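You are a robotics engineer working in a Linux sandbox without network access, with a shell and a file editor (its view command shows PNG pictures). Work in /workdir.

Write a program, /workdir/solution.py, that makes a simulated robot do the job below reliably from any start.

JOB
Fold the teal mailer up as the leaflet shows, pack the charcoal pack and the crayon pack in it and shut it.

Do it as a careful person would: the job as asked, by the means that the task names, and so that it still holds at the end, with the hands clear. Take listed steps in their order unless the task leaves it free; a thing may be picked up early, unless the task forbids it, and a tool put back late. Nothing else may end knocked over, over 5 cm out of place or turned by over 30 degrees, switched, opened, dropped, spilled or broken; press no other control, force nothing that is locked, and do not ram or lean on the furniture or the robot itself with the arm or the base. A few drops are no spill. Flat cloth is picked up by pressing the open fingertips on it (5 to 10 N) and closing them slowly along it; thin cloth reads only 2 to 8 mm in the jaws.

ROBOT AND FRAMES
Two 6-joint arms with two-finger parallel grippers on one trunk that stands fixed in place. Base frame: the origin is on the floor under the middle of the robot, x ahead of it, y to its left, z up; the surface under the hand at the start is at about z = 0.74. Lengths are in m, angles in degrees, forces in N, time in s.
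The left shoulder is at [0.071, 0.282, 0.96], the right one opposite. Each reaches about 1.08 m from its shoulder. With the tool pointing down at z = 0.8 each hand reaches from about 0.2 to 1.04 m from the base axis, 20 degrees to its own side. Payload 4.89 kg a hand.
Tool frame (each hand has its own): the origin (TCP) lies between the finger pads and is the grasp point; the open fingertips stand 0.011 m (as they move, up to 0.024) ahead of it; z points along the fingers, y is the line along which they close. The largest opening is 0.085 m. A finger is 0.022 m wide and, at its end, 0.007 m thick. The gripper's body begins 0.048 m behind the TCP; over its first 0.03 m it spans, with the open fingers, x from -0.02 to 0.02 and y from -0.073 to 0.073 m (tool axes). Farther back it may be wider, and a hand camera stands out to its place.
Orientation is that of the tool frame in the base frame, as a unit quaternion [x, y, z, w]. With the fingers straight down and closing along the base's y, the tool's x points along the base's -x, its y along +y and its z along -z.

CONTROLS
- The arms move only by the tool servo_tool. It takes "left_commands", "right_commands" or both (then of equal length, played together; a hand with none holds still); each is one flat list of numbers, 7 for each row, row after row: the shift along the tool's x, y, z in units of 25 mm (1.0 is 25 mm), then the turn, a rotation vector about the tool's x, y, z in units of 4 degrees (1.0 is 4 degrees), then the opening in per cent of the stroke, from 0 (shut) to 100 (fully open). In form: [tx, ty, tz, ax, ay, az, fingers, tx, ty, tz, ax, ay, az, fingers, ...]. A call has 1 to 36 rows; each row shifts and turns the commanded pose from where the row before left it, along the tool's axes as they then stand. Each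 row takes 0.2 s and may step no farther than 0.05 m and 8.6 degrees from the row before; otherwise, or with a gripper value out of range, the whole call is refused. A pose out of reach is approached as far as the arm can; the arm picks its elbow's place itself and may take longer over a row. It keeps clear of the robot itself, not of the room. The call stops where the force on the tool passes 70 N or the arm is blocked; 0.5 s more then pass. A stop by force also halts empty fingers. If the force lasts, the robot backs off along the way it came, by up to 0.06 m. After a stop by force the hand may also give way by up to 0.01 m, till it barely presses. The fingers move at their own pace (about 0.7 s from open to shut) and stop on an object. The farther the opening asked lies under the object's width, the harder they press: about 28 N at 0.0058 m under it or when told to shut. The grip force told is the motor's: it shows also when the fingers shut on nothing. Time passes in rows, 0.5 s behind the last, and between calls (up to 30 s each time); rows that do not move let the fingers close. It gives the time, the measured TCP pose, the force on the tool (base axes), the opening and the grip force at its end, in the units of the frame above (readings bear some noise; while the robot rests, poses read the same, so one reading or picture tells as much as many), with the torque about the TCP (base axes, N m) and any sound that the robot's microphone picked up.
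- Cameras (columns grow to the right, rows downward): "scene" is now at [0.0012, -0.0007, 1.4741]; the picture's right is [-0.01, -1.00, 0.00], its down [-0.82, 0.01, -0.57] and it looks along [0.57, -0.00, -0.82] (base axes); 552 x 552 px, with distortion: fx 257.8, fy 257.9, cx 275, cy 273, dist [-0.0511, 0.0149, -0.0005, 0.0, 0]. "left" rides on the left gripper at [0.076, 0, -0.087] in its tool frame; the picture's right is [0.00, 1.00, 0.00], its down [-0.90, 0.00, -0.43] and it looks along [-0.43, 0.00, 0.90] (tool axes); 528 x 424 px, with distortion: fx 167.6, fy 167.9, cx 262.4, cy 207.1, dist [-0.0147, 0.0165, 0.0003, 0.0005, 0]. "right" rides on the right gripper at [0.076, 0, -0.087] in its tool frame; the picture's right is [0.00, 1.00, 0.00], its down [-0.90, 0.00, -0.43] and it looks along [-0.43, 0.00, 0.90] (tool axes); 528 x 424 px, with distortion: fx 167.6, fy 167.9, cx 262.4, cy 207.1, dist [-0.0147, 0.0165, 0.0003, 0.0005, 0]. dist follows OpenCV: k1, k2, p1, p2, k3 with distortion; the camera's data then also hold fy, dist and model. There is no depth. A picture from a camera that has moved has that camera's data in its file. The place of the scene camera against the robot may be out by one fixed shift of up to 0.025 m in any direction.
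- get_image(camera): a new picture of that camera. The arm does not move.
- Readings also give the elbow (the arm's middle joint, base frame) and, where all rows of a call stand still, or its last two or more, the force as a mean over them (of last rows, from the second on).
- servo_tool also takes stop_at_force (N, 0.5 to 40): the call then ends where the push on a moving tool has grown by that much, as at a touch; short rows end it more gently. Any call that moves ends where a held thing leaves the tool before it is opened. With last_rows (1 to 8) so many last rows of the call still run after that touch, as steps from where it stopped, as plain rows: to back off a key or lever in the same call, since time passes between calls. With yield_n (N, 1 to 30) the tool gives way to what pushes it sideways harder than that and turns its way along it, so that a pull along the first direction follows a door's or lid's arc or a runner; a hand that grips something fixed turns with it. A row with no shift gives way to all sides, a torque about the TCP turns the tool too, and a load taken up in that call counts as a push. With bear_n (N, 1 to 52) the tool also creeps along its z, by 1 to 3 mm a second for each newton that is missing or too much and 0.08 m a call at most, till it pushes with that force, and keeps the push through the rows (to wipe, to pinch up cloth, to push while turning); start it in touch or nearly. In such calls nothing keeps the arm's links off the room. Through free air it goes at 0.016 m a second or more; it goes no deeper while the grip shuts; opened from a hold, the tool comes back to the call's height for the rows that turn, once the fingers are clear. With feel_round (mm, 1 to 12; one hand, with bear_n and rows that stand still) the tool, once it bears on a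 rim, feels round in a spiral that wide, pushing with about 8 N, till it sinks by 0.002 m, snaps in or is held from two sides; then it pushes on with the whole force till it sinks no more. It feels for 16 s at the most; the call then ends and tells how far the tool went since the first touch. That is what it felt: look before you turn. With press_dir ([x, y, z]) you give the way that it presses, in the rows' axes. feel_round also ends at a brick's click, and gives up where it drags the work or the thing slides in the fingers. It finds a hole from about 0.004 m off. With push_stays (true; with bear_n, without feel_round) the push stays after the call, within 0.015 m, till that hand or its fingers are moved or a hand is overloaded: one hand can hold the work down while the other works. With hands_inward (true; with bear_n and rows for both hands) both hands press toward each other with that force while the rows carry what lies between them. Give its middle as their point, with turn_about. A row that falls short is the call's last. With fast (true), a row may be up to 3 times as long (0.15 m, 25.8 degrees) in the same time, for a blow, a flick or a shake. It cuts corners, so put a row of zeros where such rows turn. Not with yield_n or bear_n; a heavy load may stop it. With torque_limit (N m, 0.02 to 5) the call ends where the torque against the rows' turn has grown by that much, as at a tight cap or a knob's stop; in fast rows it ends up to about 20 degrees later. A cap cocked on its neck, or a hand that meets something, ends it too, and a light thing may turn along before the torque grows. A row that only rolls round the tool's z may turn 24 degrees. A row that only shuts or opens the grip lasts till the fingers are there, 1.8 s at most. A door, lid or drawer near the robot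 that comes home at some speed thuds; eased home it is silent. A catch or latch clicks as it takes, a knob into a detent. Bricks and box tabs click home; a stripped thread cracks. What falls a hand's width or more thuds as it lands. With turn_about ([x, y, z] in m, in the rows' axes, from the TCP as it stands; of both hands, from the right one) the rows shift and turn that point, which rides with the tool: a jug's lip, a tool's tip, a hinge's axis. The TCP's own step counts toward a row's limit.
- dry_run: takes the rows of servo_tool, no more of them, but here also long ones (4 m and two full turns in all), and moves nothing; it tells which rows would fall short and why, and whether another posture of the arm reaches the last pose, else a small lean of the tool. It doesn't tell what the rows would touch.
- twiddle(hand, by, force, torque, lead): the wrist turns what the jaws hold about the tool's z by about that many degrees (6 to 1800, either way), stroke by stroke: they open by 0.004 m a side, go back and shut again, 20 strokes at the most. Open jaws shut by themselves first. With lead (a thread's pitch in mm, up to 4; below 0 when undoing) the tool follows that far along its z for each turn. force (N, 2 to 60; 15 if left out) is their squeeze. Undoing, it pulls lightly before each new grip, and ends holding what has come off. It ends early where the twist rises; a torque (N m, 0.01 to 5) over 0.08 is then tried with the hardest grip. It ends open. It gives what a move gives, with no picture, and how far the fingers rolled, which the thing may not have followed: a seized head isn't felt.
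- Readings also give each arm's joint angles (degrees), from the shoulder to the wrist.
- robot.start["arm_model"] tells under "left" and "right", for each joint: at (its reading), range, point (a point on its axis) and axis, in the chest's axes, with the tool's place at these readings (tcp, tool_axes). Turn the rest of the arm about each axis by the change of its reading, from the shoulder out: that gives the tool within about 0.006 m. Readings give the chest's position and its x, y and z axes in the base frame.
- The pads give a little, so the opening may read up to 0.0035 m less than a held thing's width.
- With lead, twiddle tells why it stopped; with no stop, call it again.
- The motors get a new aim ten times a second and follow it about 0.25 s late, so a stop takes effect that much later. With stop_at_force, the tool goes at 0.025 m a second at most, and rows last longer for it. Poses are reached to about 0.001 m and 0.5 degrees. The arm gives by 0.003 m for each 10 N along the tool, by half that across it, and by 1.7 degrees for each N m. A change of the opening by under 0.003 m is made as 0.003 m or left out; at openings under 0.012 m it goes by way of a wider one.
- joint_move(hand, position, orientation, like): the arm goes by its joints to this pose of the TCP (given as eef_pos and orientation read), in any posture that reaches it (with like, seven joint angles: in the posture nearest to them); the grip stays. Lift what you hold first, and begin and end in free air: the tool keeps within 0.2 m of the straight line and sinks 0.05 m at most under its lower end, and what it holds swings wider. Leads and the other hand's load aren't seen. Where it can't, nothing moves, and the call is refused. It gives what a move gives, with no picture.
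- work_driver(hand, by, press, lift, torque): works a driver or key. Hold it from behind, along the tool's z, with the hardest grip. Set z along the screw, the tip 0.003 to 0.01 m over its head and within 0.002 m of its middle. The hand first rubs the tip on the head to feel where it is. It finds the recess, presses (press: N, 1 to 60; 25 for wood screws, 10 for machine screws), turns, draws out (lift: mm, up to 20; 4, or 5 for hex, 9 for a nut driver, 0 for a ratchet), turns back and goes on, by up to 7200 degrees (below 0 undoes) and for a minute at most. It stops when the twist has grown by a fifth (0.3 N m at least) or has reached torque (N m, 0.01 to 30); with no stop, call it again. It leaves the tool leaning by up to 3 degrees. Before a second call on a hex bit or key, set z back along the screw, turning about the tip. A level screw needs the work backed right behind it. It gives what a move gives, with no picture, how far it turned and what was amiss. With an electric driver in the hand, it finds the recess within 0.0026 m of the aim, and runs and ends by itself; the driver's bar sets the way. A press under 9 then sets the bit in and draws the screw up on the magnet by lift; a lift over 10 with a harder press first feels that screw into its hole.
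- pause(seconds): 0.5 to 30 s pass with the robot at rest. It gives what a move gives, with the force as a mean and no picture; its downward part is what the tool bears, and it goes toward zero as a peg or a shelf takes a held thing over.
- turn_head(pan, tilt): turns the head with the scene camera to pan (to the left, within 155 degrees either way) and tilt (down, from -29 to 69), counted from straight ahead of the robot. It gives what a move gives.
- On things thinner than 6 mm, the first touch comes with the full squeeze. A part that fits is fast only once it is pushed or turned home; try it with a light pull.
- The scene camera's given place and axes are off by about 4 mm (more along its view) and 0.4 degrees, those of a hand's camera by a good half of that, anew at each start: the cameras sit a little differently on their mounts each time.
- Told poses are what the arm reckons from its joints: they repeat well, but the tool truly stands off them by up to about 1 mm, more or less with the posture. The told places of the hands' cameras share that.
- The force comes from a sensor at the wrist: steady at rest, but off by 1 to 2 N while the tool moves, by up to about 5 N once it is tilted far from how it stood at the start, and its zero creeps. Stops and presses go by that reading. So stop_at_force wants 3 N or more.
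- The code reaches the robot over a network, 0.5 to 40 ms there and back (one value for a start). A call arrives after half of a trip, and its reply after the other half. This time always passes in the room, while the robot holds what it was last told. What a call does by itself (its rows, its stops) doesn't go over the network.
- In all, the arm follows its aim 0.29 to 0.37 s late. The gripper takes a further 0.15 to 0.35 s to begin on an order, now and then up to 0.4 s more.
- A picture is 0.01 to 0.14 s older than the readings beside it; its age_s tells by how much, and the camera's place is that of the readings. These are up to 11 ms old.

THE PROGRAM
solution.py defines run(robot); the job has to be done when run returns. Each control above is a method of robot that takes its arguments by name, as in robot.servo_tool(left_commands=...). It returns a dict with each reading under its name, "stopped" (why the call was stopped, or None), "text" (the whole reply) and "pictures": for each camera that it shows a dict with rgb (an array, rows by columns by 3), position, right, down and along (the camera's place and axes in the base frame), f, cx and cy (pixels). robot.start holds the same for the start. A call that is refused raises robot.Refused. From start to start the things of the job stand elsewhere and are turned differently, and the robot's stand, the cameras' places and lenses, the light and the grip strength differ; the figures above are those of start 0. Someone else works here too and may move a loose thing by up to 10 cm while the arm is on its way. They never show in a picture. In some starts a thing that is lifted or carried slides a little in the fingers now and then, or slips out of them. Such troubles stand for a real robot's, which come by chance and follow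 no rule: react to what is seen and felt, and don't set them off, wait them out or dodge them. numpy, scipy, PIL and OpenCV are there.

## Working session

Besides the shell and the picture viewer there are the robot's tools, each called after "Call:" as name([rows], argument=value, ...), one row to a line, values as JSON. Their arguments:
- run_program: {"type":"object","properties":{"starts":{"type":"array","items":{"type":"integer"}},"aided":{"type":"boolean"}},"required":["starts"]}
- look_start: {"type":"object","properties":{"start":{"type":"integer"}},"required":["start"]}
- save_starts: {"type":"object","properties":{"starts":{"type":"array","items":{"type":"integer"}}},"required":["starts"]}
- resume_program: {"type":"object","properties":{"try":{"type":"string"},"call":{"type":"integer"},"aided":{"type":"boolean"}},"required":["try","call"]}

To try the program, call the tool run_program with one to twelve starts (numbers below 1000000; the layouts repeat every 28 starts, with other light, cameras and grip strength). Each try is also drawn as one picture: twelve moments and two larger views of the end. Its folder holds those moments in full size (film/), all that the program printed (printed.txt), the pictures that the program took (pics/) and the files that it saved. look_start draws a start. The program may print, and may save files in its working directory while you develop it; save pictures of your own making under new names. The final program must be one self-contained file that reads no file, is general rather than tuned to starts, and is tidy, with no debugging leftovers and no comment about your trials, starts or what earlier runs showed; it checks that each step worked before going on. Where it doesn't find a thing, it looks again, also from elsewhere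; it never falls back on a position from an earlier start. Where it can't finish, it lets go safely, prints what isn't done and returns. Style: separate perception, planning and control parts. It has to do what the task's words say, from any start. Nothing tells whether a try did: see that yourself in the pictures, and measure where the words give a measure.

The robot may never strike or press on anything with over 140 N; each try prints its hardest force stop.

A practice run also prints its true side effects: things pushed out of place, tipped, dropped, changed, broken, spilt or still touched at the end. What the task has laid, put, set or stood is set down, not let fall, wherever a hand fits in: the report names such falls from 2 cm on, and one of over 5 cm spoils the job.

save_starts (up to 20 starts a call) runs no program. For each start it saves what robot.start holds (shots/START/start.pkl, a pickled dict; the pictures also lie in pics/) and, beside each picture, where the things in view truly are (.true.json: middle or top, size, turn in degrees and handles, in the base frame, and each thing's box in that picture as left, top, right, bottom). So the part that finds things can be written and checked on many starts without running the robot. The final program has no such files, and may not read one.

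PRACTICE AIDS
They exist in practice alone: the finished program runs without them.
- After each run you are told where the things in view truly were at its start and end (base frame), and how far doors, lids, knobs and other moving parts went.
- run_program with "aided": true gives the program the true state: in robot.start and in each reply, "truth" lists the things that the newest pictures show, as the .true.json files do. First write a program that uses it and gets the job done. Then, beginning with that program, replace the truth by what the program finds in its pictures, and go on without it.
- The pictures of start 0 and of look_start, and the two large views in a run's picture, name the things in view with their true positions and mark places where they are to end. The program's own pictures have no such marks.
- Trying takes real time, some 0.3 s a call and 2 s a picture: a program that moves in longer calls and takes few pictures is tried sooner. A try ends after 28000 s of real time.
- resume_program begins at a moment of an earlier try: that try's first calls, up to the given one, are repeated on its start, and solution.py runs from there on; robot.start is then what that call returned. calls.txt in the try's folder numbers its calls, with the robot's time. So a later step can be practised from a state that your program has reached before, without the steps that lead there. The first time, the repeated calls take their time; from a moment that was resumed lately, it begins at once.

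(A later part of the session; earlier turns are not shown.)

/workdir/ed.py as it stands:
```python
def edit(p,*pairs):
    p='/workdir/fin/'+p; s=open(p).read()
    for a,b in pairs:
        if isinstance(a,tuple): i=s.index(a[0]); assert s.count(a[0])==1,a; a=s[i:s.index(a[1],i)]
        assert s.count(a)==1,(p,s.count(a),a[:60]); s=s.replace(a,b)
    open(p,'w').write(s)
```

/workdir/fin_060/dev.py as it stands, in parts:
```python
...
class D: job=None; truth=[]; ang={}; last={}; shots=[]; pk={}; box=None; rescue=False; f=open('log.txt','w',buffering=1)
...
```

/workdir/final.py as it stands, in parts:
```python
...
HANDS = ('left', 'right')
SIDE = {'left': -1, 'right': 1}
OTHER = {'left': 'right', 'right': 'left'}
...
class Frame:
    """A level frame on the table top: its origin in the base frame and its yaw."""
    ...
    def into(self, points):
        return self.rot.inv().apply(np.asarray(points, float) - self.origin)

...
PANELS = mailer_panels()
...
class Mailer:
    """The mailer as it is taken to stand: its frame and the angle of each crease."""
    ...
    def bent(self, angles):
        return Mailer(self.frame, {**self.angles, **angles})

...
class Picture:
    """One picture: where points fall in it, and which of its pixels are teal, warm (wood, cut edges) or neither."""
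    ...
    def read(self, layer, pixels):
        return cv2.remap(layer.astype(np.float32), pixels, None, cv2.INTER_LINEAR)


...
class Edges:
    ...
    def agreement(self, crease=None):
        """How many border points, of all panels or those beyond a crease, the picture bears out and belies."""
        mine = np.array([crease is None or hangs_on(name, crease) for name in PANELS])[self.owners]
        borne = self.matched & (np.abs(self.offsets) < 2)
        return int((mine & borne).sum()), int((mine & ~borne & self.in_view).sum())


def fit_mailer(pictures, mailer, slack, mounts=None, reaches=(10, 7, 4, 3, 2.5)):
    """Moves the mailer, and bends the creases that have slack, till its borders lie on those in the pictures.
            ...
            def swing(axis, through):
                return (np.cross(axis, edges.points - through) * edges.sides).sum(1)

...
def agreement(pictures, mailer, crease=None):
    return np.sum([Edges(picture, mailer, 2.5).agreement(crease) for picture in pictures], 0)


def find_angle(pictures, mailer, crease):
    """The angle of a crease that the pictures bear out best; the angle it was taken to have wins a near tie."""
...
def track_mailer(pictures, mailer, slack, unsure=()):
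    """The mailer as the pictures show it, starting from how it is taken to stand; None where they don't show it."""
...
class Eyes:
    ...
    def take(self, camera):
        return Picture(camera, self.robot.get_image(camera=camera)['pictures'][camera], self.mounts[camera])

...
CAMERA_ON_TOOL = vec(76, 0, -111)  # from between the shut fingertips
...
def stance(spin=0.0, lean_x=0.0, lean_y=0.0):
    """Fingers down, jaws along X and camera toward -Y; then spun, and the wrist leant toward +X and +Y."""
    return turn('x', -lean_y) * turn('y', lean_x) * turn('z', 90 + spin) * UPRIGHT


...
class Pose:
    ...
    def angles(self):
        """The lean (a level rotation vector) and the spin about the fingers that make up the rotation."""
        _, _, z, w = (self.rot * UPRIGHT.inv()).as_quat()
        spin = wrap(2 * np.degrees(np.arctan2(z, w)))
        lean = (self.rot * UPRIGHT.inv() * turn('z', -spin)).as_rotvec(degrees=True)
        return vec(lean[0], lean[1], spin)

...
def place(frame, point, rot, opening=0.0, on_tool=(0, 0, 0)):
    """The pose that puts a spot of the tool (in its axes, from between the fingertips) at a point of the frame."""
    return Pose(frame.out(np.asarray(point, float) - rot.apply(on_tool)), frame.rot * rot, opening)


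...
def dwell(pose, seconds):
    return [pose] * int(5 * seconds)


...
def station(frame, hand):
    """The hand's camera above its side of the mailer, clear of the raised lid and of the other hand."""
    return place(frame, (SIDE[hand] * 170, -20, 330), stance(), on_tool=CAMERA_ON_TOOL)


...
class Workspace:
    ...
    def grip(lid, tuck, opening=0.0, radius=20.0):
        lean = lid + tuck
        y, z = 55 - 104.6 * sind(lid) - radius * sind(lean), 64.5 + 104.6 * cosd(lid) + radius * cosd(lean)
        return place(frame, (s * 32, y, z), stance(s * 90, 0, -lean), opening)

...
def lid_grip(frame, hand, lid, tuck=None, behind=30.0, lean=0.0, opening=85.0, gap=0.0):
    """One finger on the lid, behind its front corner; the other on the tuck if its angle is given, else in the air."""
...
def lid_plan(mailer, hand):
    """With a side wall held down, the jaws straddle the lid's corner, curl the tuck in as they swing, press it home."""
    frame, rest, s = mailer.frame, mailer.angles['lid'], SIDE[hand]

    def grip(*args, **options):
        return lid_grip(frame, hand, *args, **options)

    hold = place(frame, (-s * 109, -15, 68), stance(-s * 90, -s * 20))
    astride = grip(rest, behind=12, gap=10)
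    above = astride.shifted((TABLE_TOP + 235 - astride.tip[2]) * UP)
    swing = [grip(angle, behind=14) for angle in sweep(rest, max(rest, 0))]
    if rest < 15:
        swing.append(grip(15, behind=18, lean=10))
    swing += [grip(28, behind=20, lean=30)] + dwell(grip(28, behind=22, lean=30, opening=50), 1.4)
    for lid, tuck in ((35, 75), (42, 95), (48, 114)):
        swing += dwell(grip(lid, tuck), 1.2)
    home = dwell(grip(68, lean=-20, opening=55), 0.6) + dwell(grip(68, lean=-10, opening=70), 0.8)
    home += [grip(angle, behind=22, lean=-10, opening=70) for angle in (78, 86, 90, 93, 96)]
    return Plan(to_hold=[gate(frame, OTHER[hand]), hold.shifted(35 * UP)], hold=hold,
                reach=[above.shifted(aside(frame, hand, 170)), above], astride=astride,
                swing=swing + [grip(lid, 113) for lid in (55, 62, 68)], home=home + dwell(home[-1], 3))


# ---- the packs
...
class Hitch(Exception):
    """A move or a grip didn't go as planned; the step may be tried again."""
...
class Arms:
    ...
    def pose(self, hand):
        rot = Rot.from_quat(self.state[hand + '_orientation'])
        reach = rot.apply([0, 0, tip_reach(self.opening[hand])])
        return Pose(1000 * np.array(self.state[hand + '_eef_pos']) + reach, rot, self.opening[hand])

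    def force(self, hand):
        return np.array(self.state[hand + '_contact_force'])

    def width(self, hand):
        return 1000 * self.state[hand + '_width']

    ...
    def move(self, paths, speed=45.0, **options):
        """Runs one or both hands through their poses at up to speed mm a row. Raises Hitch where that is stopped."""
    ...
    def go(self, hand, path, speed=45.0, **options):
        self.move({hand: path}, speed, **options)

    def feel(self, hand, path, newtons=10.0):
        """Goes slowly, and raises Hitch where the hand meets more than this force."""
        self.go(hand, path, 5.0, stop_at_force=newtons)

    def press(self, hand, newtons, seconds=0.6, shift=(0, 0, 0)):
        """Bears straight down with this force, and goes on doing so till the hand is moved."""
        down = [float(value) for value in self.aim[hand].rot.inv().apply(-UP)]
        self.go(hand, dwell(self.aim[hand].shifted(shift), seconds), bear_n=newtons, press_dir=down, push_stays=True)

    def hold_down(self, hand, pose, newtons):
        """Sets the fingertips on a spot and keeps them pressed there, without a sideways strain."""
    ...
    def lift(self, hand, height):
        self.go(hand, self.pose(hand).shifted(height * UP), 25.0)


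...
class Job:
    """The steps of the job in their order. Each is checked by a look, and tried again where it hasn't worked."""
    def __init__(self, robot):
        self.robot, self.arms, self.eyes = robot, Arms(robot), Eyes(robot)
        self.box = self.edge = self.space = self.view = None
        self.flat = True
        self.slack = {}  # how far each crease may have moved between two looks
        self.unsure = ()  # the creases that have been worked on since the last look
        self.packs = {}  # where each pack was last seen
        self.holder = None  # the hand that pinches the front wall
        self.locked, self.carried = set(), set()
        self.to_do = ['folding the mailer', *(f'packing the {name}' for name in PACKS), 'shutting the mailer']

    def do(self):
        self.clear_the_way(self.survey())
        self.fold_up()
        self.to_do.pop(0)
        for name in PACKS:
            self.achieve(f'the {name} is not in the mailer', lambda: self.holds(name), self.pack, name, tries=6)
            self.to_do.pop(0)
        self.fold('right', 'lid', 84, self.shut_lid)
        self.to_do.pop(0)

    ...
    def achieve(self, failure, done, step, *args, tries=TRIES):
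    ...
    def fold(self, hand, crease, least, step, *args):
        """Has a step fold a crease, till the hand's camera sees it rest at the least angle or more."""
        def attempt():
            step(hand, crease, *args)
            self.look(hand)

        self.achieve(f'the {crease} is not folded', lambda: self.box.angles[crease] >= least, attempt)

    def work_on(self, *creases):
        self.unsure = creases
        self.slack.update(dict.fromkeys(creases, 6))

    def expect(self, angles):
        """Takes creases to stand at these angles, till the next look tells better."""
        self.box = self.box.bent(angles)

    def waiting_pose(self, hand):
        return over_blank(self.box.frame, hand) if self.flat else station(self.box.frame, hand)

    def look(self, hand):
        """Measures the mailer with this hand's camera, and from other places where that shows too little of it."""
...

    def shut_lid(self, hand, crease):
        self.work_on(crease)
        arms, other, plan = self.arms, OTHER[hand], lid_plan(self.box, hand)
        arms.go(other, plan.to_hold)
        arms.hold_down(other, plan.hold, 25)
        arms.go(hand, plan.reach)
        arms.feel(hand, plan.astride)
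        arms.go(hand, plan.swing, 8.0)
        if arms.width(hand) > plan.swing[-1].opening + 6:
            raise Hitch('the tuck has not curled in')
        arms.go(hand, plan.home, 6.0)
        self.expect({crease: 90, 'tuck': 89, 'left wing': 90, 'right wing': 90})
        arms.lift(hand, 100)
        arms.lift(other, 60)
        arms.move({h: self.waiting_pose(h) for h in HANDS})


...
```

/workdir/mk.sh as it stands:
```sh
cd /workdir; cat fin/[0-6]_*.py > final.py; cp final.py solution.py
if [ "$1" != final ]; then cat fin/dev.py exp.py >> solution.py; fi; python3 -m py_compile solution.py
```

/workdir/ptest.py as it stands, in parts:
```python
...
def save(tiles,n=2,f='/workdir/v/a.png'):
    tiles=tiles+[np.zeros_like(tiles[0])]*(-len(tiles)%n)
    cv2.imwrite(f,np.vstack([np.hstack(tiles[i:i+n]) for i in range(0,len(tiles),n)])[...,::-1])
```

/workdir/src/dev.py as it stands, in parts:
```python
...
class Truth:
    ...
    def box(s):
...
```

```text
truly, parts that move: teal mailer right front ear turns from 90 (shut) to 0 (open) degrees: -0 at the start, -6.7 to 147.7 on the way, 89.5 at the end; teal mailer front wall turns from 90 (shut) to 0 (open) degrees: 0 at the start, -3.1 to 138.1 on the way, 89.2 at the end; teal mailer right outer wall turns from 90 (shut) to 0 (open) degrees: -0 at the start, -0 to 90 on the way, 89.6 at the end; teal mailer right wall top turns from 90 (shut) to 0 (open) degrees: 0 at the start, 0 to 92.9 on the way, 91.9 at the end; teal mailer left lid wing turns from 90 (shut) to 0 (open) degrees: 0 at the start, 0 to 162.8 on the way, 94.1 at the end; teal mailer right inner wall turns from 90 (shut) to 0 (open) degrees: 0 at the start, 0 to 110.1 on the way, 87.5 at the end; teal mailer left back ear turns from 90 (shut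) to 0 (open) degrees: 0 at the start, -34.6 to 146 on the way, 89.5 at the end; teal mailer left inner wall turns from 90 (shut) to 0 (open) degrees: 0 at the start, 0 to 100.7 on the way, 86.1 at the end
Backing off: the crayon pack is not in the mailer yet (it is not between the jaws).
Backing off: the crayon pack is not in the mailer yet (it is not between the jaws).
Backing off: the crayon pack is not in the mailer yet (it is not between the jaws).
The mailer is folded, packed and shut.

start 1011: the program ran to its end; ended at 590 s after 256 calls; force stops 0; side effects: none; picture: runs/061_start1011/film.png
truly, at the start (base frame, m): teal mailer middle [0.518, 0.051, 0.741], turned -111.0 degrees; charcoal pack middle [0.752, 0.331, 0.748], turned 136.0 degrees; teal mailer inside top [0.521, 0.049, 0.743], turned -111.0 degrees; crayon pack middle [0.701, -0.296, 0.748], turned -14.0 degrees; teal mailer left inner wall middle [0.592, 0.241, 0.741], turned to 0.0 degrees (shut 90.0, open 0.0); teal mailer left wall top middle [0.579, 0.209, 0.741], turned to 0.0 degrees (shut 90.0, open 0.0); teal mailer left outer wall middle [0.567, 0.177, 0.741], turned to -0.0 degrees (shut 90.0, open 0.0); teal mailer left front ear middle [0.484, 0.197, 0.741], turned to -0.0 degrees (shut 90.0, open 0.0); teal mailer left back ear middle [0.641, 0.135, 0.741], turned to 0.0 degrees (shut 90.0, open 0.0); teal mailer left lid wing middle [0.718, 0.096, 0.741], turned to 0.0 degrees (shut 90.0, open 0.0); teal mailer right inner wall middle [0.444, -0.139, 0.741], turned to 0.0 degrees (shut 90.0, open 0.0); teal mailer right back ear middle [0.551, -0.095, 0.741], turned to 0.0 degrees (shut 90.0, open 0.0); teal mailer right wall top middle [0.456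, -0.108, 0.741], turned to 0.0 degrees (shut 90.0, open 0.0); teal mailer right lid wing middle [0.634, -0.118, 0.741], turned to 0.0 degrees (shut 90.0, open 0.0); teal mailer right outer wall middle [0.469, -0.075, 0.741], turned to -0.0 degrees (shut 90.0, open 0.0); teal mailer front wall middle [0.438, 0.082, 0.741], turned to -0.0 degrees (shut 90.0, open 0.0)
truly, at the end (base frame, m): teal mailer middle [0.55, -0.002, 0.741], turned -92.0 degrees; charcoal pack middle [0.549, -0.004, 0.751], turned 88.0 degrees; teal mailer inside top [0.554, -0.002, 0.743], turned -92.0 degrees; crayon pack middle [0.549, -0.002, 0.768], turned 88.0 degrees; teal mailer left wall top middle [0.553, 0.098, 0.804], turned to 92.4 degrees (shut 90.0, open 0.0); teal mailer right wall top middle [0.547, -0.102, 0.804], turned to 92.7 degrees (shut 90.0, open 0.0); teal mailer left outer wall middle [0.553, 0.101, 0.773], turned to 89.6 degrees (shut 90.0, open 0.0); teal mailer left lid wing middle [0.554, 0.088, 0.779], turned to 92.9 degrees (shut 90.0, open 0.0); teal mailer right back ear middle [0.576, -0.103, 0.771], turned to 89.5 degrees (shut 90.0, open 0.0); teal mailer right outer wall middle [0.547, -0.106, 0.773], turned to 89.6 degrees (shut 90.0, open 0.0); teal mailer left inner wall middle [0.553, 0.094, 0.773], turned to 86.9 degrees (shut 90.0, open 0.0); teal mailer right lid wing middle [0.548, -0.093, 0.779], turned to 92.4 degrees (shut 90.0, open 0.0); teal mailer right inner wall middle [0.547, -0.099, 0.773], turned to 86.6 degrees (shut 90.0, open 0.0); teal mailer right front ear middle [0.516, -0.101, 0.772], turned to 89.5 degrees (shut 90.0, open 0.0); teal mailer lid middle [0.55, -0.002, 0.802], turned to 91.3 degrees (shut 90.0, open 0.0);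 teal mailer back wall middle [0.603, -0.004, 0.773], turned to 91.2 degrees (shut 90.0, open 0.0)
truly, parts that move: teal mailer left inner wall turns from 90 (shut) to 0 (open) degrees: 0 at the start, 0 to 110.2 on the way, 86.9 at the end; teal mailer left wall top turns from 90 (shut) to 0 (open) degrees: 0 at the start, 0 to 98.8 on the way, 92.4 at the end; teal mailer left outer wall turns from 90 (shut) to 0 (open) degrees: -0 at the start, -0.2 to 90.2 on the way, 89.6 at the end; teal mailer left front ear turns from 90 (shut) to 0 (open) degrees: -0 at the start, -4 to 147.9 on the way, 89.5 at the end; teal mailer left back ear turns from 90 (shut) to 0 (open) degrees: 0 at the start, -35.4 to 147.5 on the way, 89.5 at the end; teal mailer left lid wing turns from 90 (shut) to 0 (open) degrees: 0 at the start, 0 to 160.5 on the way, 92.9 at the end; teal mailer right inner wall turns from 90 (shut) to 0 (open) degrees: 0 at the start, 0 to 110.5 on the way, 86.6 at the end; teal mailer right back ear turns from 90 (shut) to 0 (open) degrees: 0 at the start, -35.4 to 147.7 on the way, 89.5 at the end
The mailer is folded, packed and shut.
```

```bash
cd /workdir && cp solution.py backup_061.py; ls runs/061_start1003 runs/061_start1003/film | head -40; ls runs/061_start1003/pics | tail -8; tail -70 runs/061_start1010/calls.txt | cut -c1-170 | head -5; python3 - <<'E'
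from PIL import Image, ImageDraw
import glob
W=Image.new('RGB',(6*264,4*212))
for k,s in enumerate(range(1000,1012)):
    fs=sorted(glob.glob(f'runs/061_start{s}/pics/*.png'))
    for j,f in enumerate(fs[-2:]):
        im=Image.open(f).convert('RGB').crop((230,20,528,260)).resize((264,212))
        ImageDraw.Draw(im).text((4,4),f'{s} {f.split("/")[-1]}',fill='yellow')
        W.paste(im,((2*(k%3)+j)*264,(k//3)*212))
W.save('check_061.png')
E
```

```text
runs/061_start1003:
calls.txt
film
film.png
pics
printed.txt
solution.py

runs/061_start1003/film:
00_0s.png
01_18s.png
02_51s.png
03_81s.png
04_107s.png
05_144s.png
06_186s.png
07_239s.png
08_310s.png
09_409s.png
10_514s.png
11_612s.png
281_right.json
281_right.png
288_left.json
288_left.png
297_right.json
297_right.png
314_right.json
314_right.png
256 564.5 s servo_tool
257 564.5 s get_image
258 566.2 s servo_tool
259 569.7 s servo_tool
260 569.7 s get_image
```

View /workdir/check_061.png

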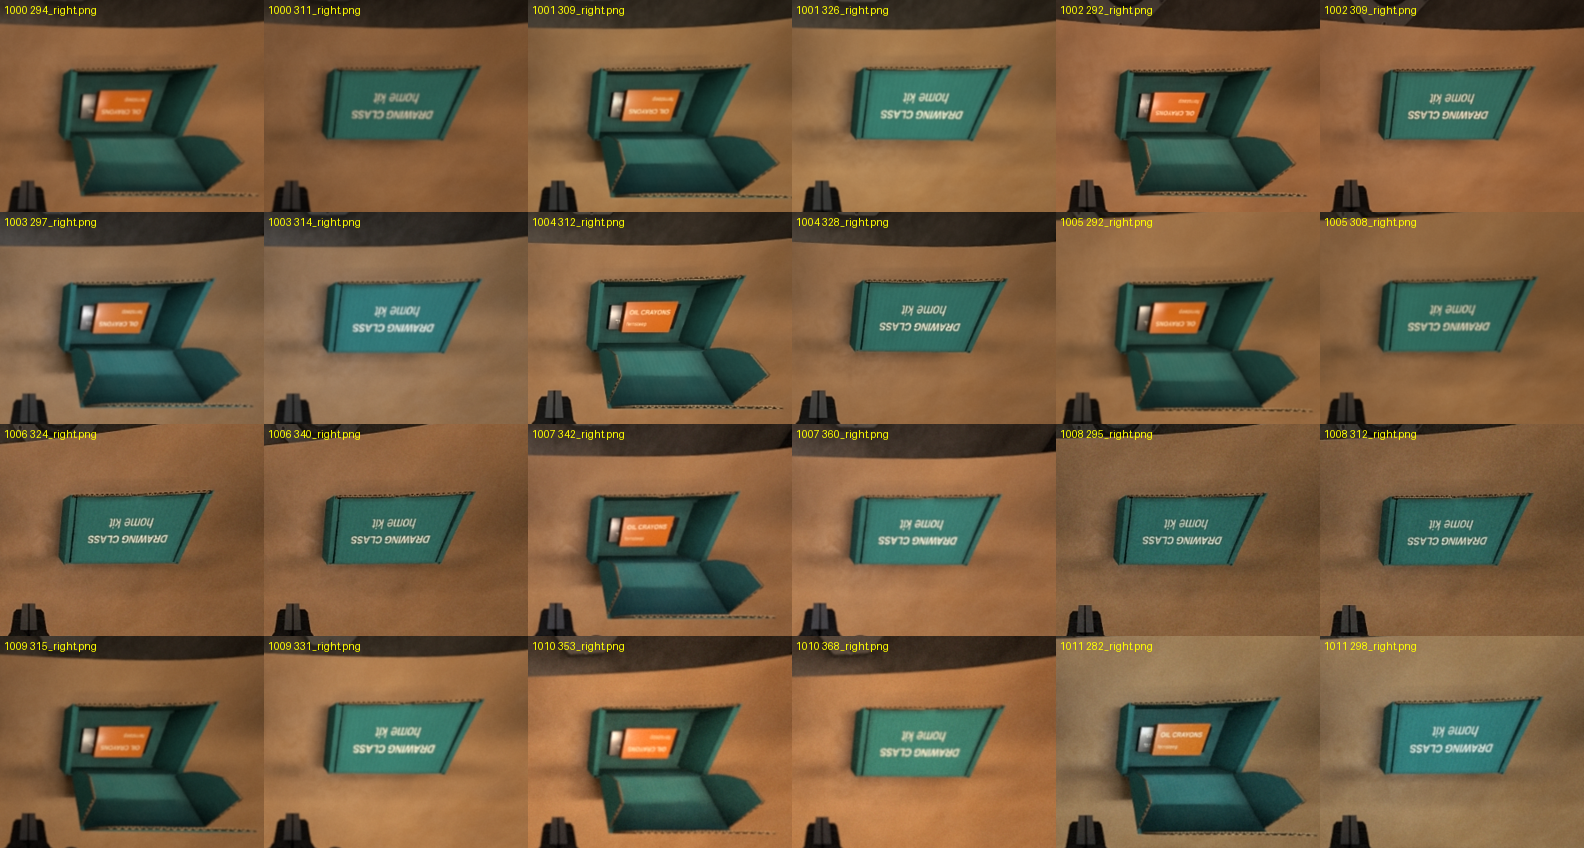

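```bash
cd /workdir && for s in 1006 1008; do ls runs/061_start$s/pics | grep png | tail -6 | tr '\n' ' '; echo; tail -42 runs/061_start$s/calls.txt | awk '{printf "%s:%s:%s ",$1,$2,substr($4,1,3)}'; echo; done; python3 - <<'E'
from PIL import Image, ImageDraw
import glob
W=Image.new('RGB',(3*528,2*424))
for k,s in enumerate((1006,1008)):
    fs=sorted(glob.glob(f'runs/061_start{s}/pics/*.png'))
    for j,f in enumerate(fs[-3:]):
        im=Image.open(f).convert('RGB')
        ImageDraw.Draw(im).text((4,4),f'{s} {f.split("/")[-1]}',fill='yellow')
        W.paste(im,(j*528,k*424))
W.save('check_061b.png')
E
```

```text
289_left.png 291_right.png 298_left.png 307_right.png 324_right.png 340_right.png 
255:543.8:ser 256:543.8:get 257:551.0:ser 258:553.5:ser 259:556.3:ser 260:557.3:ser 261:559.3:ser 262:562.0:ser 263:565.0:ser 264:565.8:ser 265:565.8:get 266:569.1:ser 267:570.0:ser 268:571.6:ser 269:572.8:ser 270:573.9:ser 271:578.6:ser 272:583.9:ser 273:592.3:ser 274:596.8:ser 275:603.8:ser 276:605.5:ser 277:606.7:ser 278:609.7:ser 279:610.6:ser 280:610.6:get 281:613.9:ser 282:614.7:ser 283:616.3:ser 284:617.5:ser 285:618.6:ser 286:622.4:ser 287:629.4:ser 288:637.3:ser 289:641.3:ser 290:648.3:ser 291:650.1:ser 292:651.3:ser 293:654.3:ser 294:655.2:ser 295:655.2:get 296:656.6:ser 
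259_left.png 261_right.png 267_left.png 277_right.png 295_right.png 312_right.png 
228:497.7:ser 229:500.1:ser 230:502.9:ser 231:503.9:ser 232:505.9:ser 233:508.6:ser 234:511.7:ser 235:512.5:ser 236:512.5:get 237:515.7:ser 238:516.5:ser 239:518.1:ser 240:519.3:ser 241:520.3:ser 242:524.3:ser 243:528.9:ser 244:537.3:ser 245:538.4:ser 246:540.8:ser 247:543.2:ser 248:550.2:ser 249:551.8:ser 250:553.0:ser 251:556.0:ser 252:556.8:ser 253:556.8:get 254:560.0:ser 255:560.8:ser 256:562.4:ser 257:563.6:ser 258:564.6:ser 259:569.3:ser 260:576.3:ser 261:585.0:ser 262:589.0:ser 263:596.0:ser 264:597.6:ser 265:598.8:ser 266:601.8:ser 267:602.6:ser 268:602.6:get 269:604.2:ser 
```

View /workdir/check_061b.png

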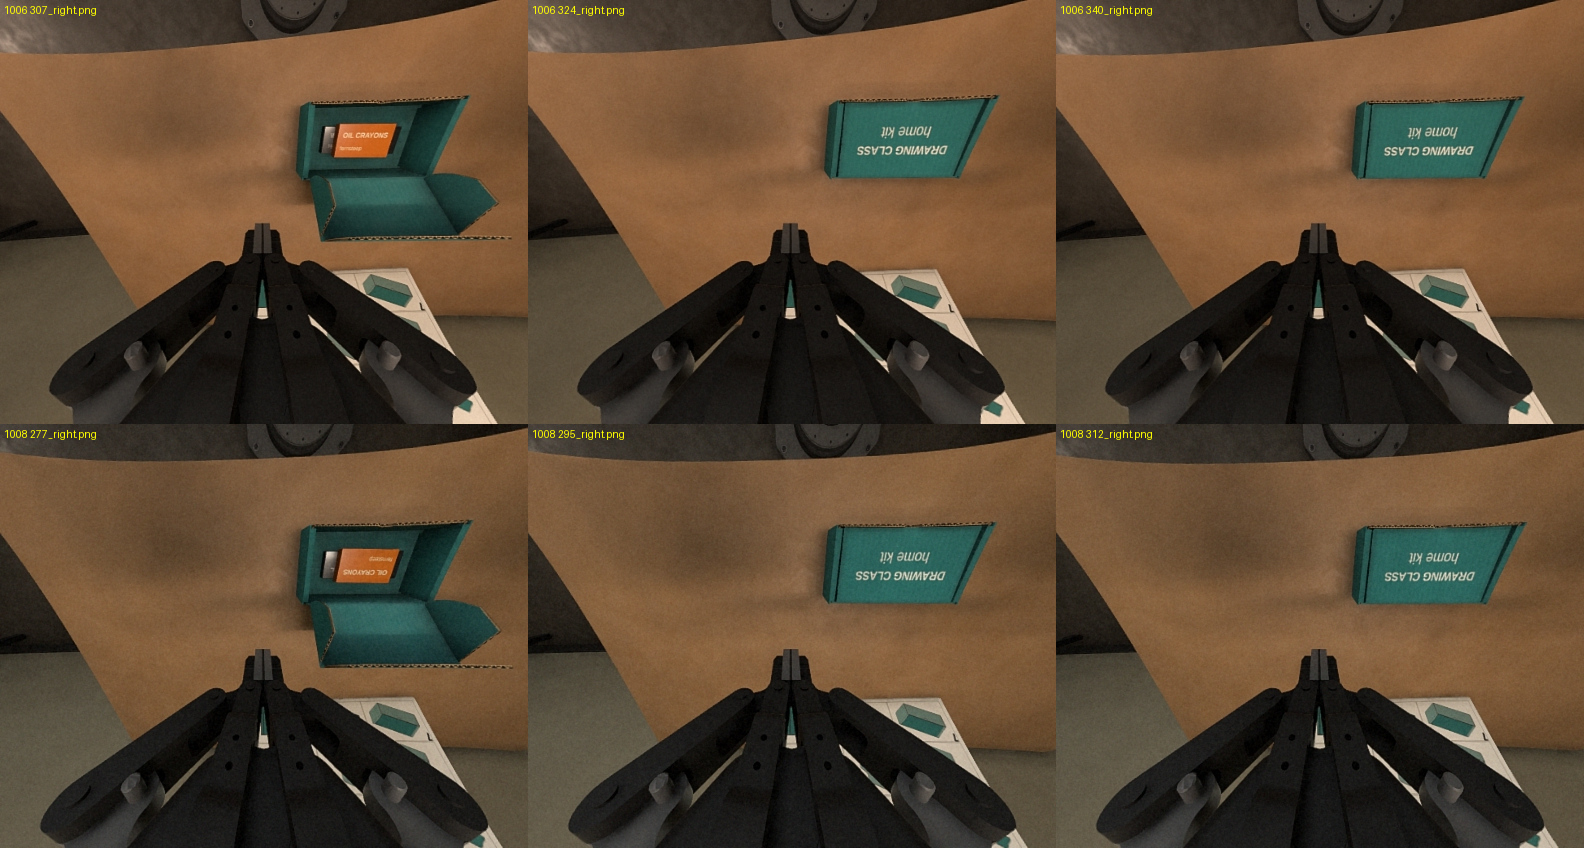

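```bash
cd /workdir && cat runs/061_start1008/pics/295_right.json | head -c 700; echo; cat data.py | head -40; grep -h "SEE.* L=" runs/05[57]_start*/log.txt runs/060_start*/log.txt | grep -v "TF=\| T=" | cut -c1-100
```

```text
{"position": [0.5221, -0.168, 1.0713], "right": [0.0265, 0.9997, -0.002], "down": [0.9051, -0.0232, 0.4244], "along": [0.4243, -0.0131, -0.9055], "f": 167.6, "cx": 262.4, "cy": 207.1, "fy": 167.9, "dist": [-0.0147, 0.0165, 0.0003, 0.0005, 0], "model": "radial", "age_s": 0.031}
exec(open('/workdir/ptest.py').read())
import json,os
def tj(n,cam):
    TR=json.load(open(glob.glob(f'/workdir/shots/{n}/pics/*{cam}.true.json')[0])); return TR if isinstance(TR,list) else [v for v in TR.values() if isinstance(v,list)][0]
def starts():
    for n in sorted(int(d) for d in os.listdir('/workdir/shots')):
        s=pickle.load(open(f'/workdir/shots/{n}/start.pkl','rb')); T={}
        for cam in ('left','right','scene'): T.update({t['name']:t for t in tj(n,cam)})
        for cam in ('scene','left','right'): yield n,cam,s['pictures'][cam],T,{t['name'] for t in tj(n,cam)}
  SEE 321 right [136   0] L=88 err[ 1.5 -0.8  0.5] LW-5 RW-4
  SEE 298 right [137   0] L=90 err[-0.8 -1.3 -0. ] LW-4
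  SEE 279 right [136   0] L=88 err[-0.1 -1.  -0.3] 
  SEE 288 right [136   0] L=90 err[-1.1 -1.7 -0.1] LWT-5 LIW+4 LW-4 RW-5
  SEE 256 right [137   0] L=91 err[-0.7 -1.3 -0. ] LWT-4 LW-4
  SEE 267 right [136   0] L=90 err[-0.2 -0.9 -0.3] LWT-4 LW-4
  SEE 266 right [136   1] L=89 err[-0.2 -1.2 -0.2] LW-4 RWT-4
  SEE 259 right [136   1] L=90 err[-1.  -1.6  0.4] LW-6
  SEE 266 right [136   0] L=89 err[-0.7 -1.2  0.1] 
  SEE 260 right [136   0] L=90 err[-0.8 -2.1  0.5] 
  SEE 255 right [135   0] L=84 err[-0.2 -0.6  0.2] LW-5
  SEE 270 right [136   0] L=88 err[-0.1 -0.7  0.3] LW-5
  SEE 276 right [137   1] L=88 err[-2.   0.5 -0.9] LWT-5 LIW+4 LW-4 RW-4
  SEE 265 right [137   0] L=91 err[-1.2 -0.3  0.1] LW-5
  SEE 261 right [114   0] L=84 err[-1.1  0.5 -0.2] LW-5 RW-5
  SEE 275 right [136   2] L=89 err[-1.   0.9 -0.6] LW-5 RW-5
  SEE 278 right [136   1] L=88 err[-0.9  0.1  0.4] LW-5 RW-4
  SEE 266 right [136   1] L=88 err[-0.3 -0.8 -0. ] LW-5 RW-4
  SEE 276 right [136   0] L=90 err[-1.3 -1.2  0.2] LW-5 RW-4
  SEE 272 right [137   0] L=90 err[-1.4 -2.   0.3] 
  SEE 292 right [137   0] L=91 err[-0.6 -2.2  0. ] 
  SEE 277 right [137   0] L=91 err[-1.1 -1.  -0.3] 
  SEE 255 right [136   0] L=88 err[-1.2 -1.3 -0.3] 
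```

```bash
cd /workdir && cat > t9.py <<'E'
import glob,json,sys
from PIL import Image
exec(open('/workdir/final.py').read())
np.set_printoptions(precision=1,suppress=True,linewidth=200)
END={1000:(666,2,-88),1001:(663,-3,-89),1002:(567,2,-87),1003:(660,0,-90),1004:(659,2,-89),1005:(548,-4,-92),1006:(547,-3,-94),1007:(664,0,-89),1008:(545,-2,-92),1009:(621,2,-88),1010:(611,-1,-92),1011:(550,-2,-92)}
def load(f):
    d=json.load(open(f[:-3]+'json')); d['rgb']=np.array(Image.open(f).convert('RGB')); return Picture(f[:-4].split('_')[-1],d)
shut={c:89.5 for c in PANELS if c!='floor'}; shut.update({'lid':90,'tuck':89,'left wing':90,'right wing':90})
slack={c:(6 if c in('lid','tuck','left wing','right wing') else .7) for c in shut}
if __name__=='__main__':
  for s,(x,y,yaw) in END.items():
    fs=sorted(glob.glob(f'runs/061_start{s}/pics/*.png'))
    for f in fs[-2 if s in(1006,1008) else -1:]:
        p=load(f); m=Mailer(Frame((x,y),yaw),shut)
        g=fit_mailer([p],m,slack); a=find_angle([p],g,'lid'); r=track_mailer([p],m,slack,('lid',))
        g2=fit_mailer([p],m,{})
        print(s,f[-13:],'fit',round(g.angles['lid'],1),'find',round(a,1),'track',round(r.angles['lid'],1),[tuple(int(v) for v in agreement([p],g2.bent({'lid':k}))) for k in (90,87,84,81,78,72)])
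E
python3 t9.py
```

```text
1000 311_right.png fit 87.5 find 84.0 track 87.0 [(91, 2), (91, 4), (92, 0), (93, 0), (87, 10), (64, 31)]
1001 326_right.png fit 82.2 find 84.0 track 81.6 [(91, 2), (91, 4), (113, 2), (97, 0), (91, 13), (65, 30)]
1002 309_right.png fit 89.4 find 89.4 track 89.5 [(91, 3), (91, 4), (109, 1), (110, 1), (86, 24), (63, 31)]
1003 314_right.png fit 87.5 find 84.0 track 86.9 [(90, 3), (90, 3), (89, 2), (92, 0), (86, 13), (62, 30)]
1004 328_right.png fit 88.0 find 88.0 track 88.0 [(90, 4), (90, 4), (89, 2), (92, 0), (86, 10), (61, 31)]
1005 308_right.png fit 86.7 find 84.0 track 85.5 [(90, 1), (90, 3), (89, 2), (92, 0), (87, 18), (62, 31)]
1006 324_right.png fit 93.2 find 90.0 track 92.4 [(91, 1), (91, 5), (109, 1), (108, 1), (84, 25), (61, 33)]
1006 340_right.png fit 93.4 find 93.0 track 93.8 [(91, 3), (92, 4), (111, 0), (109, 1), (83, 30), (61, 33)]
1007 360_right.png fit 93.3 find 93.3 track 93.2 [(89, 2), (89, 3), (110, 0), (105, 2), (63, 33), (54, 35)]
1008 295_right.png fit 88.8 find 88.8 track 90.0 [(90, 2), (90, 3), (108, 0), (109, 0), (82, 27), (60, 32)]
1008 312_right.png fit 92.6 find 92.6 track 93.4 [(91, 2), (92, 3), (114, 0), (111, 0), (70, 25), (61, 31)]
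1009 331_right.png fit 89.8 find 89.8 track 90.1 [(91, 3), (91, 3), (90, 1), (93, 0), (87, 18), (61, 31)]
1010 368_right.png fit 91.6 find 91.6 track 92.3 [(91, 2), (91, 3), (109, 2), (110, 0), (85, 15), (60, 33)]
1011 298_right.png fit 85.5 find 84.0 track 84.2 [(90, 2), (90, 3), (136, 1), (97, 0), (90, 1), (64, 29)]
```

```bash
cd /workdir && cat > exp.py <<'E'
def side_view(frame,hand,x,y,z,lean):
    return place(frame,(SIDE[hand]*x,y,z),stance(0,SIDE[hand]*lean),on_tool=CAMERA_ON_TOOL)
def run(robot):
    j=Job(robot); j.flat=False
    shut={c:89.5 for c in PANELS if c!='floor'}; shut.update({'lid':-33,'tuck':75,'left wing':90,'right wing':90})
    j.box=Mailer(Frame((545,-2),-92),shut); j.slack={c:(6 if c in('lid','tuck','left wing','right wing') else .7) for c in shut}
    j.unsure=('lid',); j.look('right')
    arms=j.arms; hand,other='right','left'; plan=lid_plan(j.box,hand)
    def views(tag):
        for v in ((300,-20,200,30),(280,-40,170,40),(250,-20,230,20)):
            arms.go(hand,side_view(j.box.frame,hand,*v)); p=j.eyes.take(hand)
            m=track_mailer([p],j.box,j.slack,('lid',)); print(tag,v,'true',D.ang['lid'],'seen',m and round(m.angles['lid'],1))
        arms.go(hand,station(j.box.frame,hand)); p=j.eyes.take(hand); m=track_mailer([p],j.box,j.slack,('lid',)); print(tag,'station',m and round(m.angles['lid'],1))
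    arms.go(other, plan.to_hold); arms.hold_down(other, plan.hold, 25)
    arms.go(hand, plan.reach); arms.feel(hand, plan.astride); arms.go(hand, plan.swing, 8.0)
    j.expect({'lid':90,'tuck':89})
    f=j.box.frame
    arms.go(hand, plan.home[:7], 6.0)
    for k,last in enumerate((78,84,89,96)):
        if k: arms.go(other, plan.to_hold); arms.hold_down(other, plan.hold, 25); arms.go(hand,plan.reach); arms.go(hand,plan.home[6])
        p=lid_grip(f,hand,last,behind=22,lean=-10,opening=70)
        arms.go(hand,dwell(p,2),6.0); print('pressed',last,D.ang['lid'],arms.force(hand),f.into(arms.pose(hand).tip)-f.into(p.tip))
        arms.lift(hand,100); arms.lift(other,60); arms.move({h:j.waiting_pose(h) for h in HANDS})
        views(last)
    pickle.dump(D.shots,open('shots.pkl','wb'))
E
bash mk.sh
```

```text
(no output)
```

Call:
resume_program(try="061_start1008", call=235, aided=true)

```text
start 1008: the program ran to its end; ended at 651 s after 82 calls; force stops 0; side effects: none; picture: runs/062_start1008/film.png
truly, at the start (base frame, m): teal mailer middle [0.58, -0.016, 0.741], turned -84.0 degrees; charcoal pack middle [0.652, 0.329, 0.748], turned 64.0 degrees; teal mailer inside top [0.584, -0.016, 0.743], turned -84.0 degrees; crayon pack middle [0.484, -0.329, 0.748], turned 147.0 degrees; teal mailer right inner wall middle [0.602, -0.219, 0.741], turned to 0.0 degrees (shut 90.0, open 0.0); teal mailer left inner wall middle [0.559, 0.187, 0.741], turned to 0.0 degrees (shut 90.0, open 0.0); teal mailer left wall top middle [0.563, 0.153, 0.741], turned to 0.0 degrees (shut 90.0, open 0.0); teal mailer right wall top middle [0.598, -0.185, 0.741], turned to 0.0 degrees (shut 90.0, open 0.0); teal mailer left outer wall middle [0.566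, 0.118, 0.741], turned to -0.0 degrees (shut 90.0, open 0.0); teal mailer left front ear middle [0.484, 0.098, 0.741], turned to -0.0 degrees (shut 90.0, open 0.0); teal mailer right outer wall middle [0.595, -0.15, 0.741], turned to -0.0 degrees (shut 90.0, open 0.0); teal mailer right front ear middle [0.51, -0.148, 0.741], turned to -0.0 degrees (shut 90.0, open 0.0); teal mailer left back ear middle [0.651, 0.116, 0.741], turned to 0.0 degrees (shut 90.0, open 0.0); teal mailer right back ear middle [0.677, -0.13, 0.741], turned to 0.0 degrees (shut 90.0, open 0.0); teal mailer front wall middle [0.496, -0.025, 0.741], turned to 0.0 degrees (shut 90.0, open 0.0); teal mailer left lid wing middle [0.737, 0.116, 0.741], turned to 0.0 degrees (shut 90.0, open 0.0)
truly, at the end (base frame, m): teal mailer middle [0.545, -0.002, 0.741], turned -92.0 degrees; charcoal pack middle [0.544, 0.0, 0.751], turned -92.0 degrees; teal mailer inside top [0.549, -0.002, 0.743], turned -92.0 degrees; crayon pack middle [0.545, -0.001, 0.768], turned -93.0 degrees; teal mailer left wall top middle [0.548, 0.098, 0.804], turned to 93.2 degrees (shut 90.0, open 0.0); teal mailer right wall top middle [0.542, -0.102, 0.804], turned to 92.3 degrees (shut 90.0, open 0.0); teal mailer left back ear middle [0.578, 0.097, 0.771], turned to 89.5 degrees (shut 90.0, open 0.0); teal mailer left lid wing middle [0.549, 0.089, 0.779], turned to 92.3 degrees (shut 90.0, open 0.0); teal mailer right back ear middle [0.572, -0.103, 0.771], turned to 89.5 degrees (shut 90.0, open 0.0); teal mailer right lid wing middle [0.544, -0.093, 0.779], turned to 93.0 degrees (shut 90.0, open 0.0); teal mailer left outer wall middle [0.548, 0.101, 0.773], turned to 89.6 degrees (shut 90.0, open 0.0); teal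 mailer right outer wall middle [0.542, -0.106, 0.773], turned to 89.6 degrees (shut 90.0, open 0.0); teal mailer left inner wall middle [0.548, 0.094, 0.773], turned to 86.2 degrees (shut 90.0, open 0.0); teal mailer right inner wall middle [0.542, -0.098, 0.773], turned to 87.0 degrees (shut 90.0, open 0.0); teal mailer left front ear middle [0.518, 0.099, 0.772], turned to 89.5 degrees (shut 90.0, open 0.0); teal mailer right front ear middle [0.512, -0.101, 0.772], turned to 89.5 degrees (shut 90.0, open 0.0)
truly, parts that move: teal mailer right inner wall turns from 90 (shut) to 0 (open) degrees: 0 at the start, 0 to 110.4 on the way, 87 at the end; teal mailer left inner wall turns from 90 (shut) to 0 (open) degrees: 0 at the start, 0 to 108.8 on the way, 86.2 at the end; teal mailer left wall top turns from 90 (shut) to 0 (open) degrees: 0 at the start, 0 to 98.9 on the way, 93.2 at the end; teal mailer right wall top turns from 90 (shut) to 0 (open) degrees: 0 at the start, 0 to 93.2 on the way, 92.3 at the end; teal mailer left outer wall turns from 90 (shut) to 0 (open) degrees: -0 at the start, -0.1 to 90.2 on the way, 89.6 at the end; teal mailer left front ear turns from 90 (shut) to 0 (open) degrees: -0 at the start, -5.5 to 148 on the way, 89.5 at the end; teal mailer right outer wall turns from 90 (shut) to 0 (open) degrees: -0 at the start, -0 to 90.1 on the way, 89.6 at the end; teal mailer right front ear turns from 90 (shut) to 0 (open) degrees: -0 at the start, -5.5 to 151.1 on the way, 89.5 at the end
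pressed 78 76.0 [1.7 0.5 1.5] [ 0.4  0.8 -0. ]
78 (300, -20, 200, 30) true 72.4 seen 76.1
78 (280, -40, 170, 40) true 72.4 seen 93.0
78 (250, -20, 230, 20) true 72.4 seen 86.5
78 station 75.2
pressed 84 83.1 [1.2 0.5 1.6] [ 1.7  0.8 -0.9]
84 (300, -20, 200, 30) true 82.1 seen 85.4
84 (280, -40, 170, 40) true 82.1 seen 88.4
84 (250, -20, 230, 20) true 82.1 seen 84.7
84 station 83.5
pressed 89 87.8 [0.6 0.4 1.2] [ 1.  -0.8  0.1]
89 (300, -20, 200, 30) true 87.8 seen 90.0
89 (280, -40, 170, 40) true 87.8 seen 90.7
89 (250, -20, 230, 20) true 87.8 seen 91.1
89 station 92.0
pressed 96 91.3 [2.4 0.  8.3] [0.8 0.9 4.5]
96 (300, -20, 200, 30) true 91.3 seen 90.9
96 (280, -40, 170, 40) true 91.3 seen 93.1
96 (250, -20, 230, 20) true 91.3 seen 91.0
96 station 91.6
```

```bash
cd /workdir && python3 - <<'E'
from PIL import Image, ImageDraw
import pickle
S=pickle.load(open('runs/062_start1008/shots.pkl','rb'))[1:]
W=Image.new('RGB',(4*330,4*220))
for k,r in enumerate(S):
    im=Image.fromarray(r['pic']['rgb']).crop((280,50,500,197)).resize((330,220),Image.BICUBIC)
    ImageDraw.Draw(im).text((4,4),f"lid {r['truth'][2]['lid']}",fill='yellow')
    W.paste(im,((k%4)*330,(k//4)*220))
W.save('check_062.png')
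E
grep SEE runs/062_start1008/log.txt | cut -c1-120
```

```text
  SEE 2 right [138  20] L=-36 err[ 0.3  2.  -0. ] 
  SEE 19 right [119   1] L=76 err[-0.   2.7 -0.1] 
  SEE 21 right [94 17] L=93 err[-1.3  1.1  0.6] L+21 BAD
  SEE 23 right [124  17] L=86 err[-0.9  1.4  0.2] 
  SEE 25 right [110   0] L=75 err[ 0.   2.  -0.5] 
  SEE 38 right [95  0] L=85 err[0.1 2.3 0. ] 
  SEE 40 right [132   6] L=88 err[-0.8  2.2 -0. ] L+6
  SEE 42 right [119   0] L=85 err[-0.3  2.  -0.1] 
  SEE 44 right [111   0] L=83 err[ 0.1  1.6 -0.4] 
  SEE 57 right [119   0] L=90 err[ 0.3  2.1 -0.1] 
  SEE 59 right [99  0] L=91 err[-0.5  1.6  0.2] 
  SEE 61 right [119   0] L=91 err[-0.5  2.  -0.1] 
  SEE 63 right [136   0] L=92 err[ 0.   1.7 -0.1] 
  SEE 76 right [118   0] L=91 err[ 0.2  2.3 -0.1] 
  SEE 78 right [120   0] L=93 err[-0.5  1.7  0.2] 
  SEE 80 right [119   0] L=91 err[-0.5  2.4 -0.2] 
  SEE 82 right [136   1] L=92 err[-0.   1.9 -0.3] 
```

View /workdir/check_062.png

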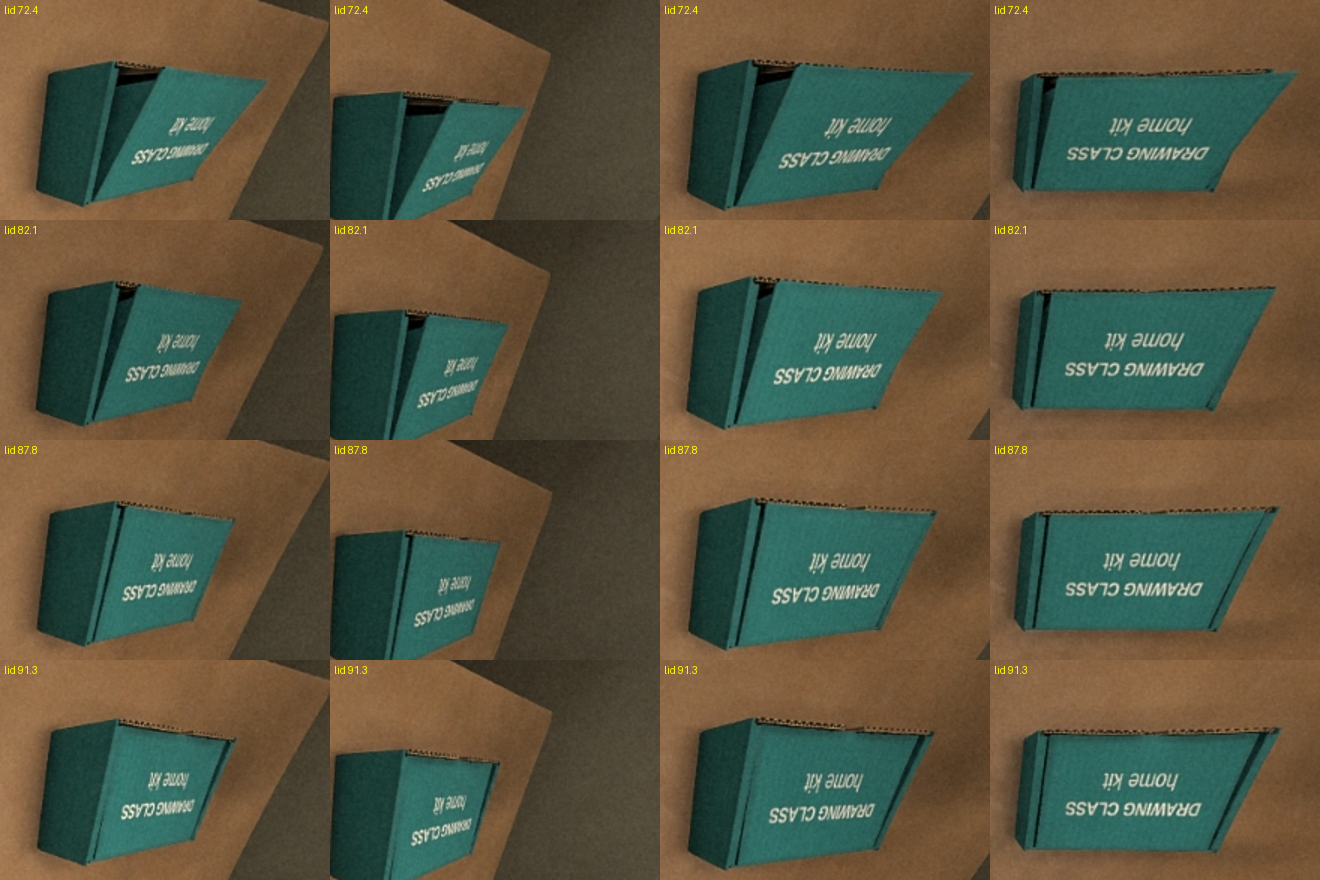

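```bash
cd /workdir && for f in runs/060_start*/log.txt runs/057_start*/log.txt; do grep "shut_lid:10" $f | tail -1 | grep -oE "R\[[^]]*\]F[0-9]+w[0-9]+" ; done | tr '\n' ';'; echo; python3 - <<'E'
exec(open('final.py').read())
f=Frame((545,0),-90)
for a in (84,86,87,88,90,96): print(a,f.into(lid_grip(f,'right',a,behind=22,lean=-10,opening=70).tip).round(1))
E
```

```text
R[-31 -64 55]F9w72;R[-32 -62 56]F9w71;R[-31 -60 55]F6w71;R[-30 -62 56]F10w72;R[-30 -61 55]F10w72;R[-31 -61 56]F9w71;R[-31 -62 55]F10w71;R[-30 -62 55]F11w71;R[-30 -62 55]F9w71;R[-30 -62 55]F10w72;
84 [-30.  -62.5  68.5]
86 [-30.  -62.8  65.7]
87 [-30.  -62.9  64.2]
88 [-30.  -63.   62.8]
90 [-30.  -63.1  59.9]
96 [-30.  -62.8  51.3]
```

```bash
cd /workdir && python3 - <<'E'
exec(open('ed.py').read())
edit('4_planning.py',
("""    home += [grip(angle, behind=22, lean=-10, opening=70) for angle in (78, 86, 90, 93, 96)]
""","""    press = {angle: grip(angle, behind=22, lean=-10, opening=70) for angle in (78, 86, 90, 93, 96)}
"""),
("""    home = dwell(grip(68, lean=-20, opening=55), 0.6)""","""    loosen = dwell(grip(68, lean=-20, opening=55), 0.6)"""),
("""                swing=swing + [grip(lid, 113) for lid in (55, 62, 68)], home=home + dwell(home[-1], 3))
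""","""                swing=swing + [grip(lid, 113) for lid in (55, 62, 68)],
                home=[*loosen, *press.values(), *dwell(press[96], 3)], shut_height=press[90].tip[2])
"""))
edit('6_job.py',
("""        self.locked, self.carried = set(), set()
""","""        self.locked, self.carried = set(), set()
        self.lid_home = False
"""),
("""        self.fold('right', 'lid', 84, self.shut_lid)
""","""        self.achieve('the lid is not shut', self.is_shut, self.shut_lid, 'right')
"""),
(("    def shut_lid(self, hand, crease):","\n\ndef run(robot)"),
'''    def is_shut(self):
        """Whether the lid has been felt to go home, and the last look shows that it hasn't sprung up again."""
        return self.lid_home and self.box.angles['lid'] > 76

    def shut_lid(self, hand):
        self.work_on('lid')
        arms, other, plan = self.arms, OTHER[hand], lid_plan(self.box, hand)
        arms.go(other, plan.to_hold)
        arms.hold_down(other, plan.hold, 25)
        arms.go(hand, plan.reach)
        if self.box.angles['lid'] < 65:  # a lid that rests lower has its tuck behind the front wall already
            arms.feel(hand, plan.astride)
            arms.go(hand, plan.swing, 8.0)
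            if arms.width(hand) > plan.swing[-1].opening + 6:
                raise Hitch('the tuck has not curled in')
        arms.go(hand, plan.home, 6.0)
        self.lid_home = arms.pose(hand).tip[2] < plan.shut_height
        self.expect({'lid': 90, 'tuck': 89, 'left wing': 90, 'right wing': 90})
        arms.lift(hand, 100)
        arms.lift(other, 60)
        arms.move({h: self.waiting_pose(h) for h in HANDS})
        self.look(hand)
'''))
E
: > exp.py; bash mk.sh; awk 'length>120{print FILENAME": "FNR": "length}' final.py; python3 mock.py 6 2>&1 | tail -3
```

```text
start 6 The mailer is folded, packed and shut.
  calls 245 time 495 far: {}
```

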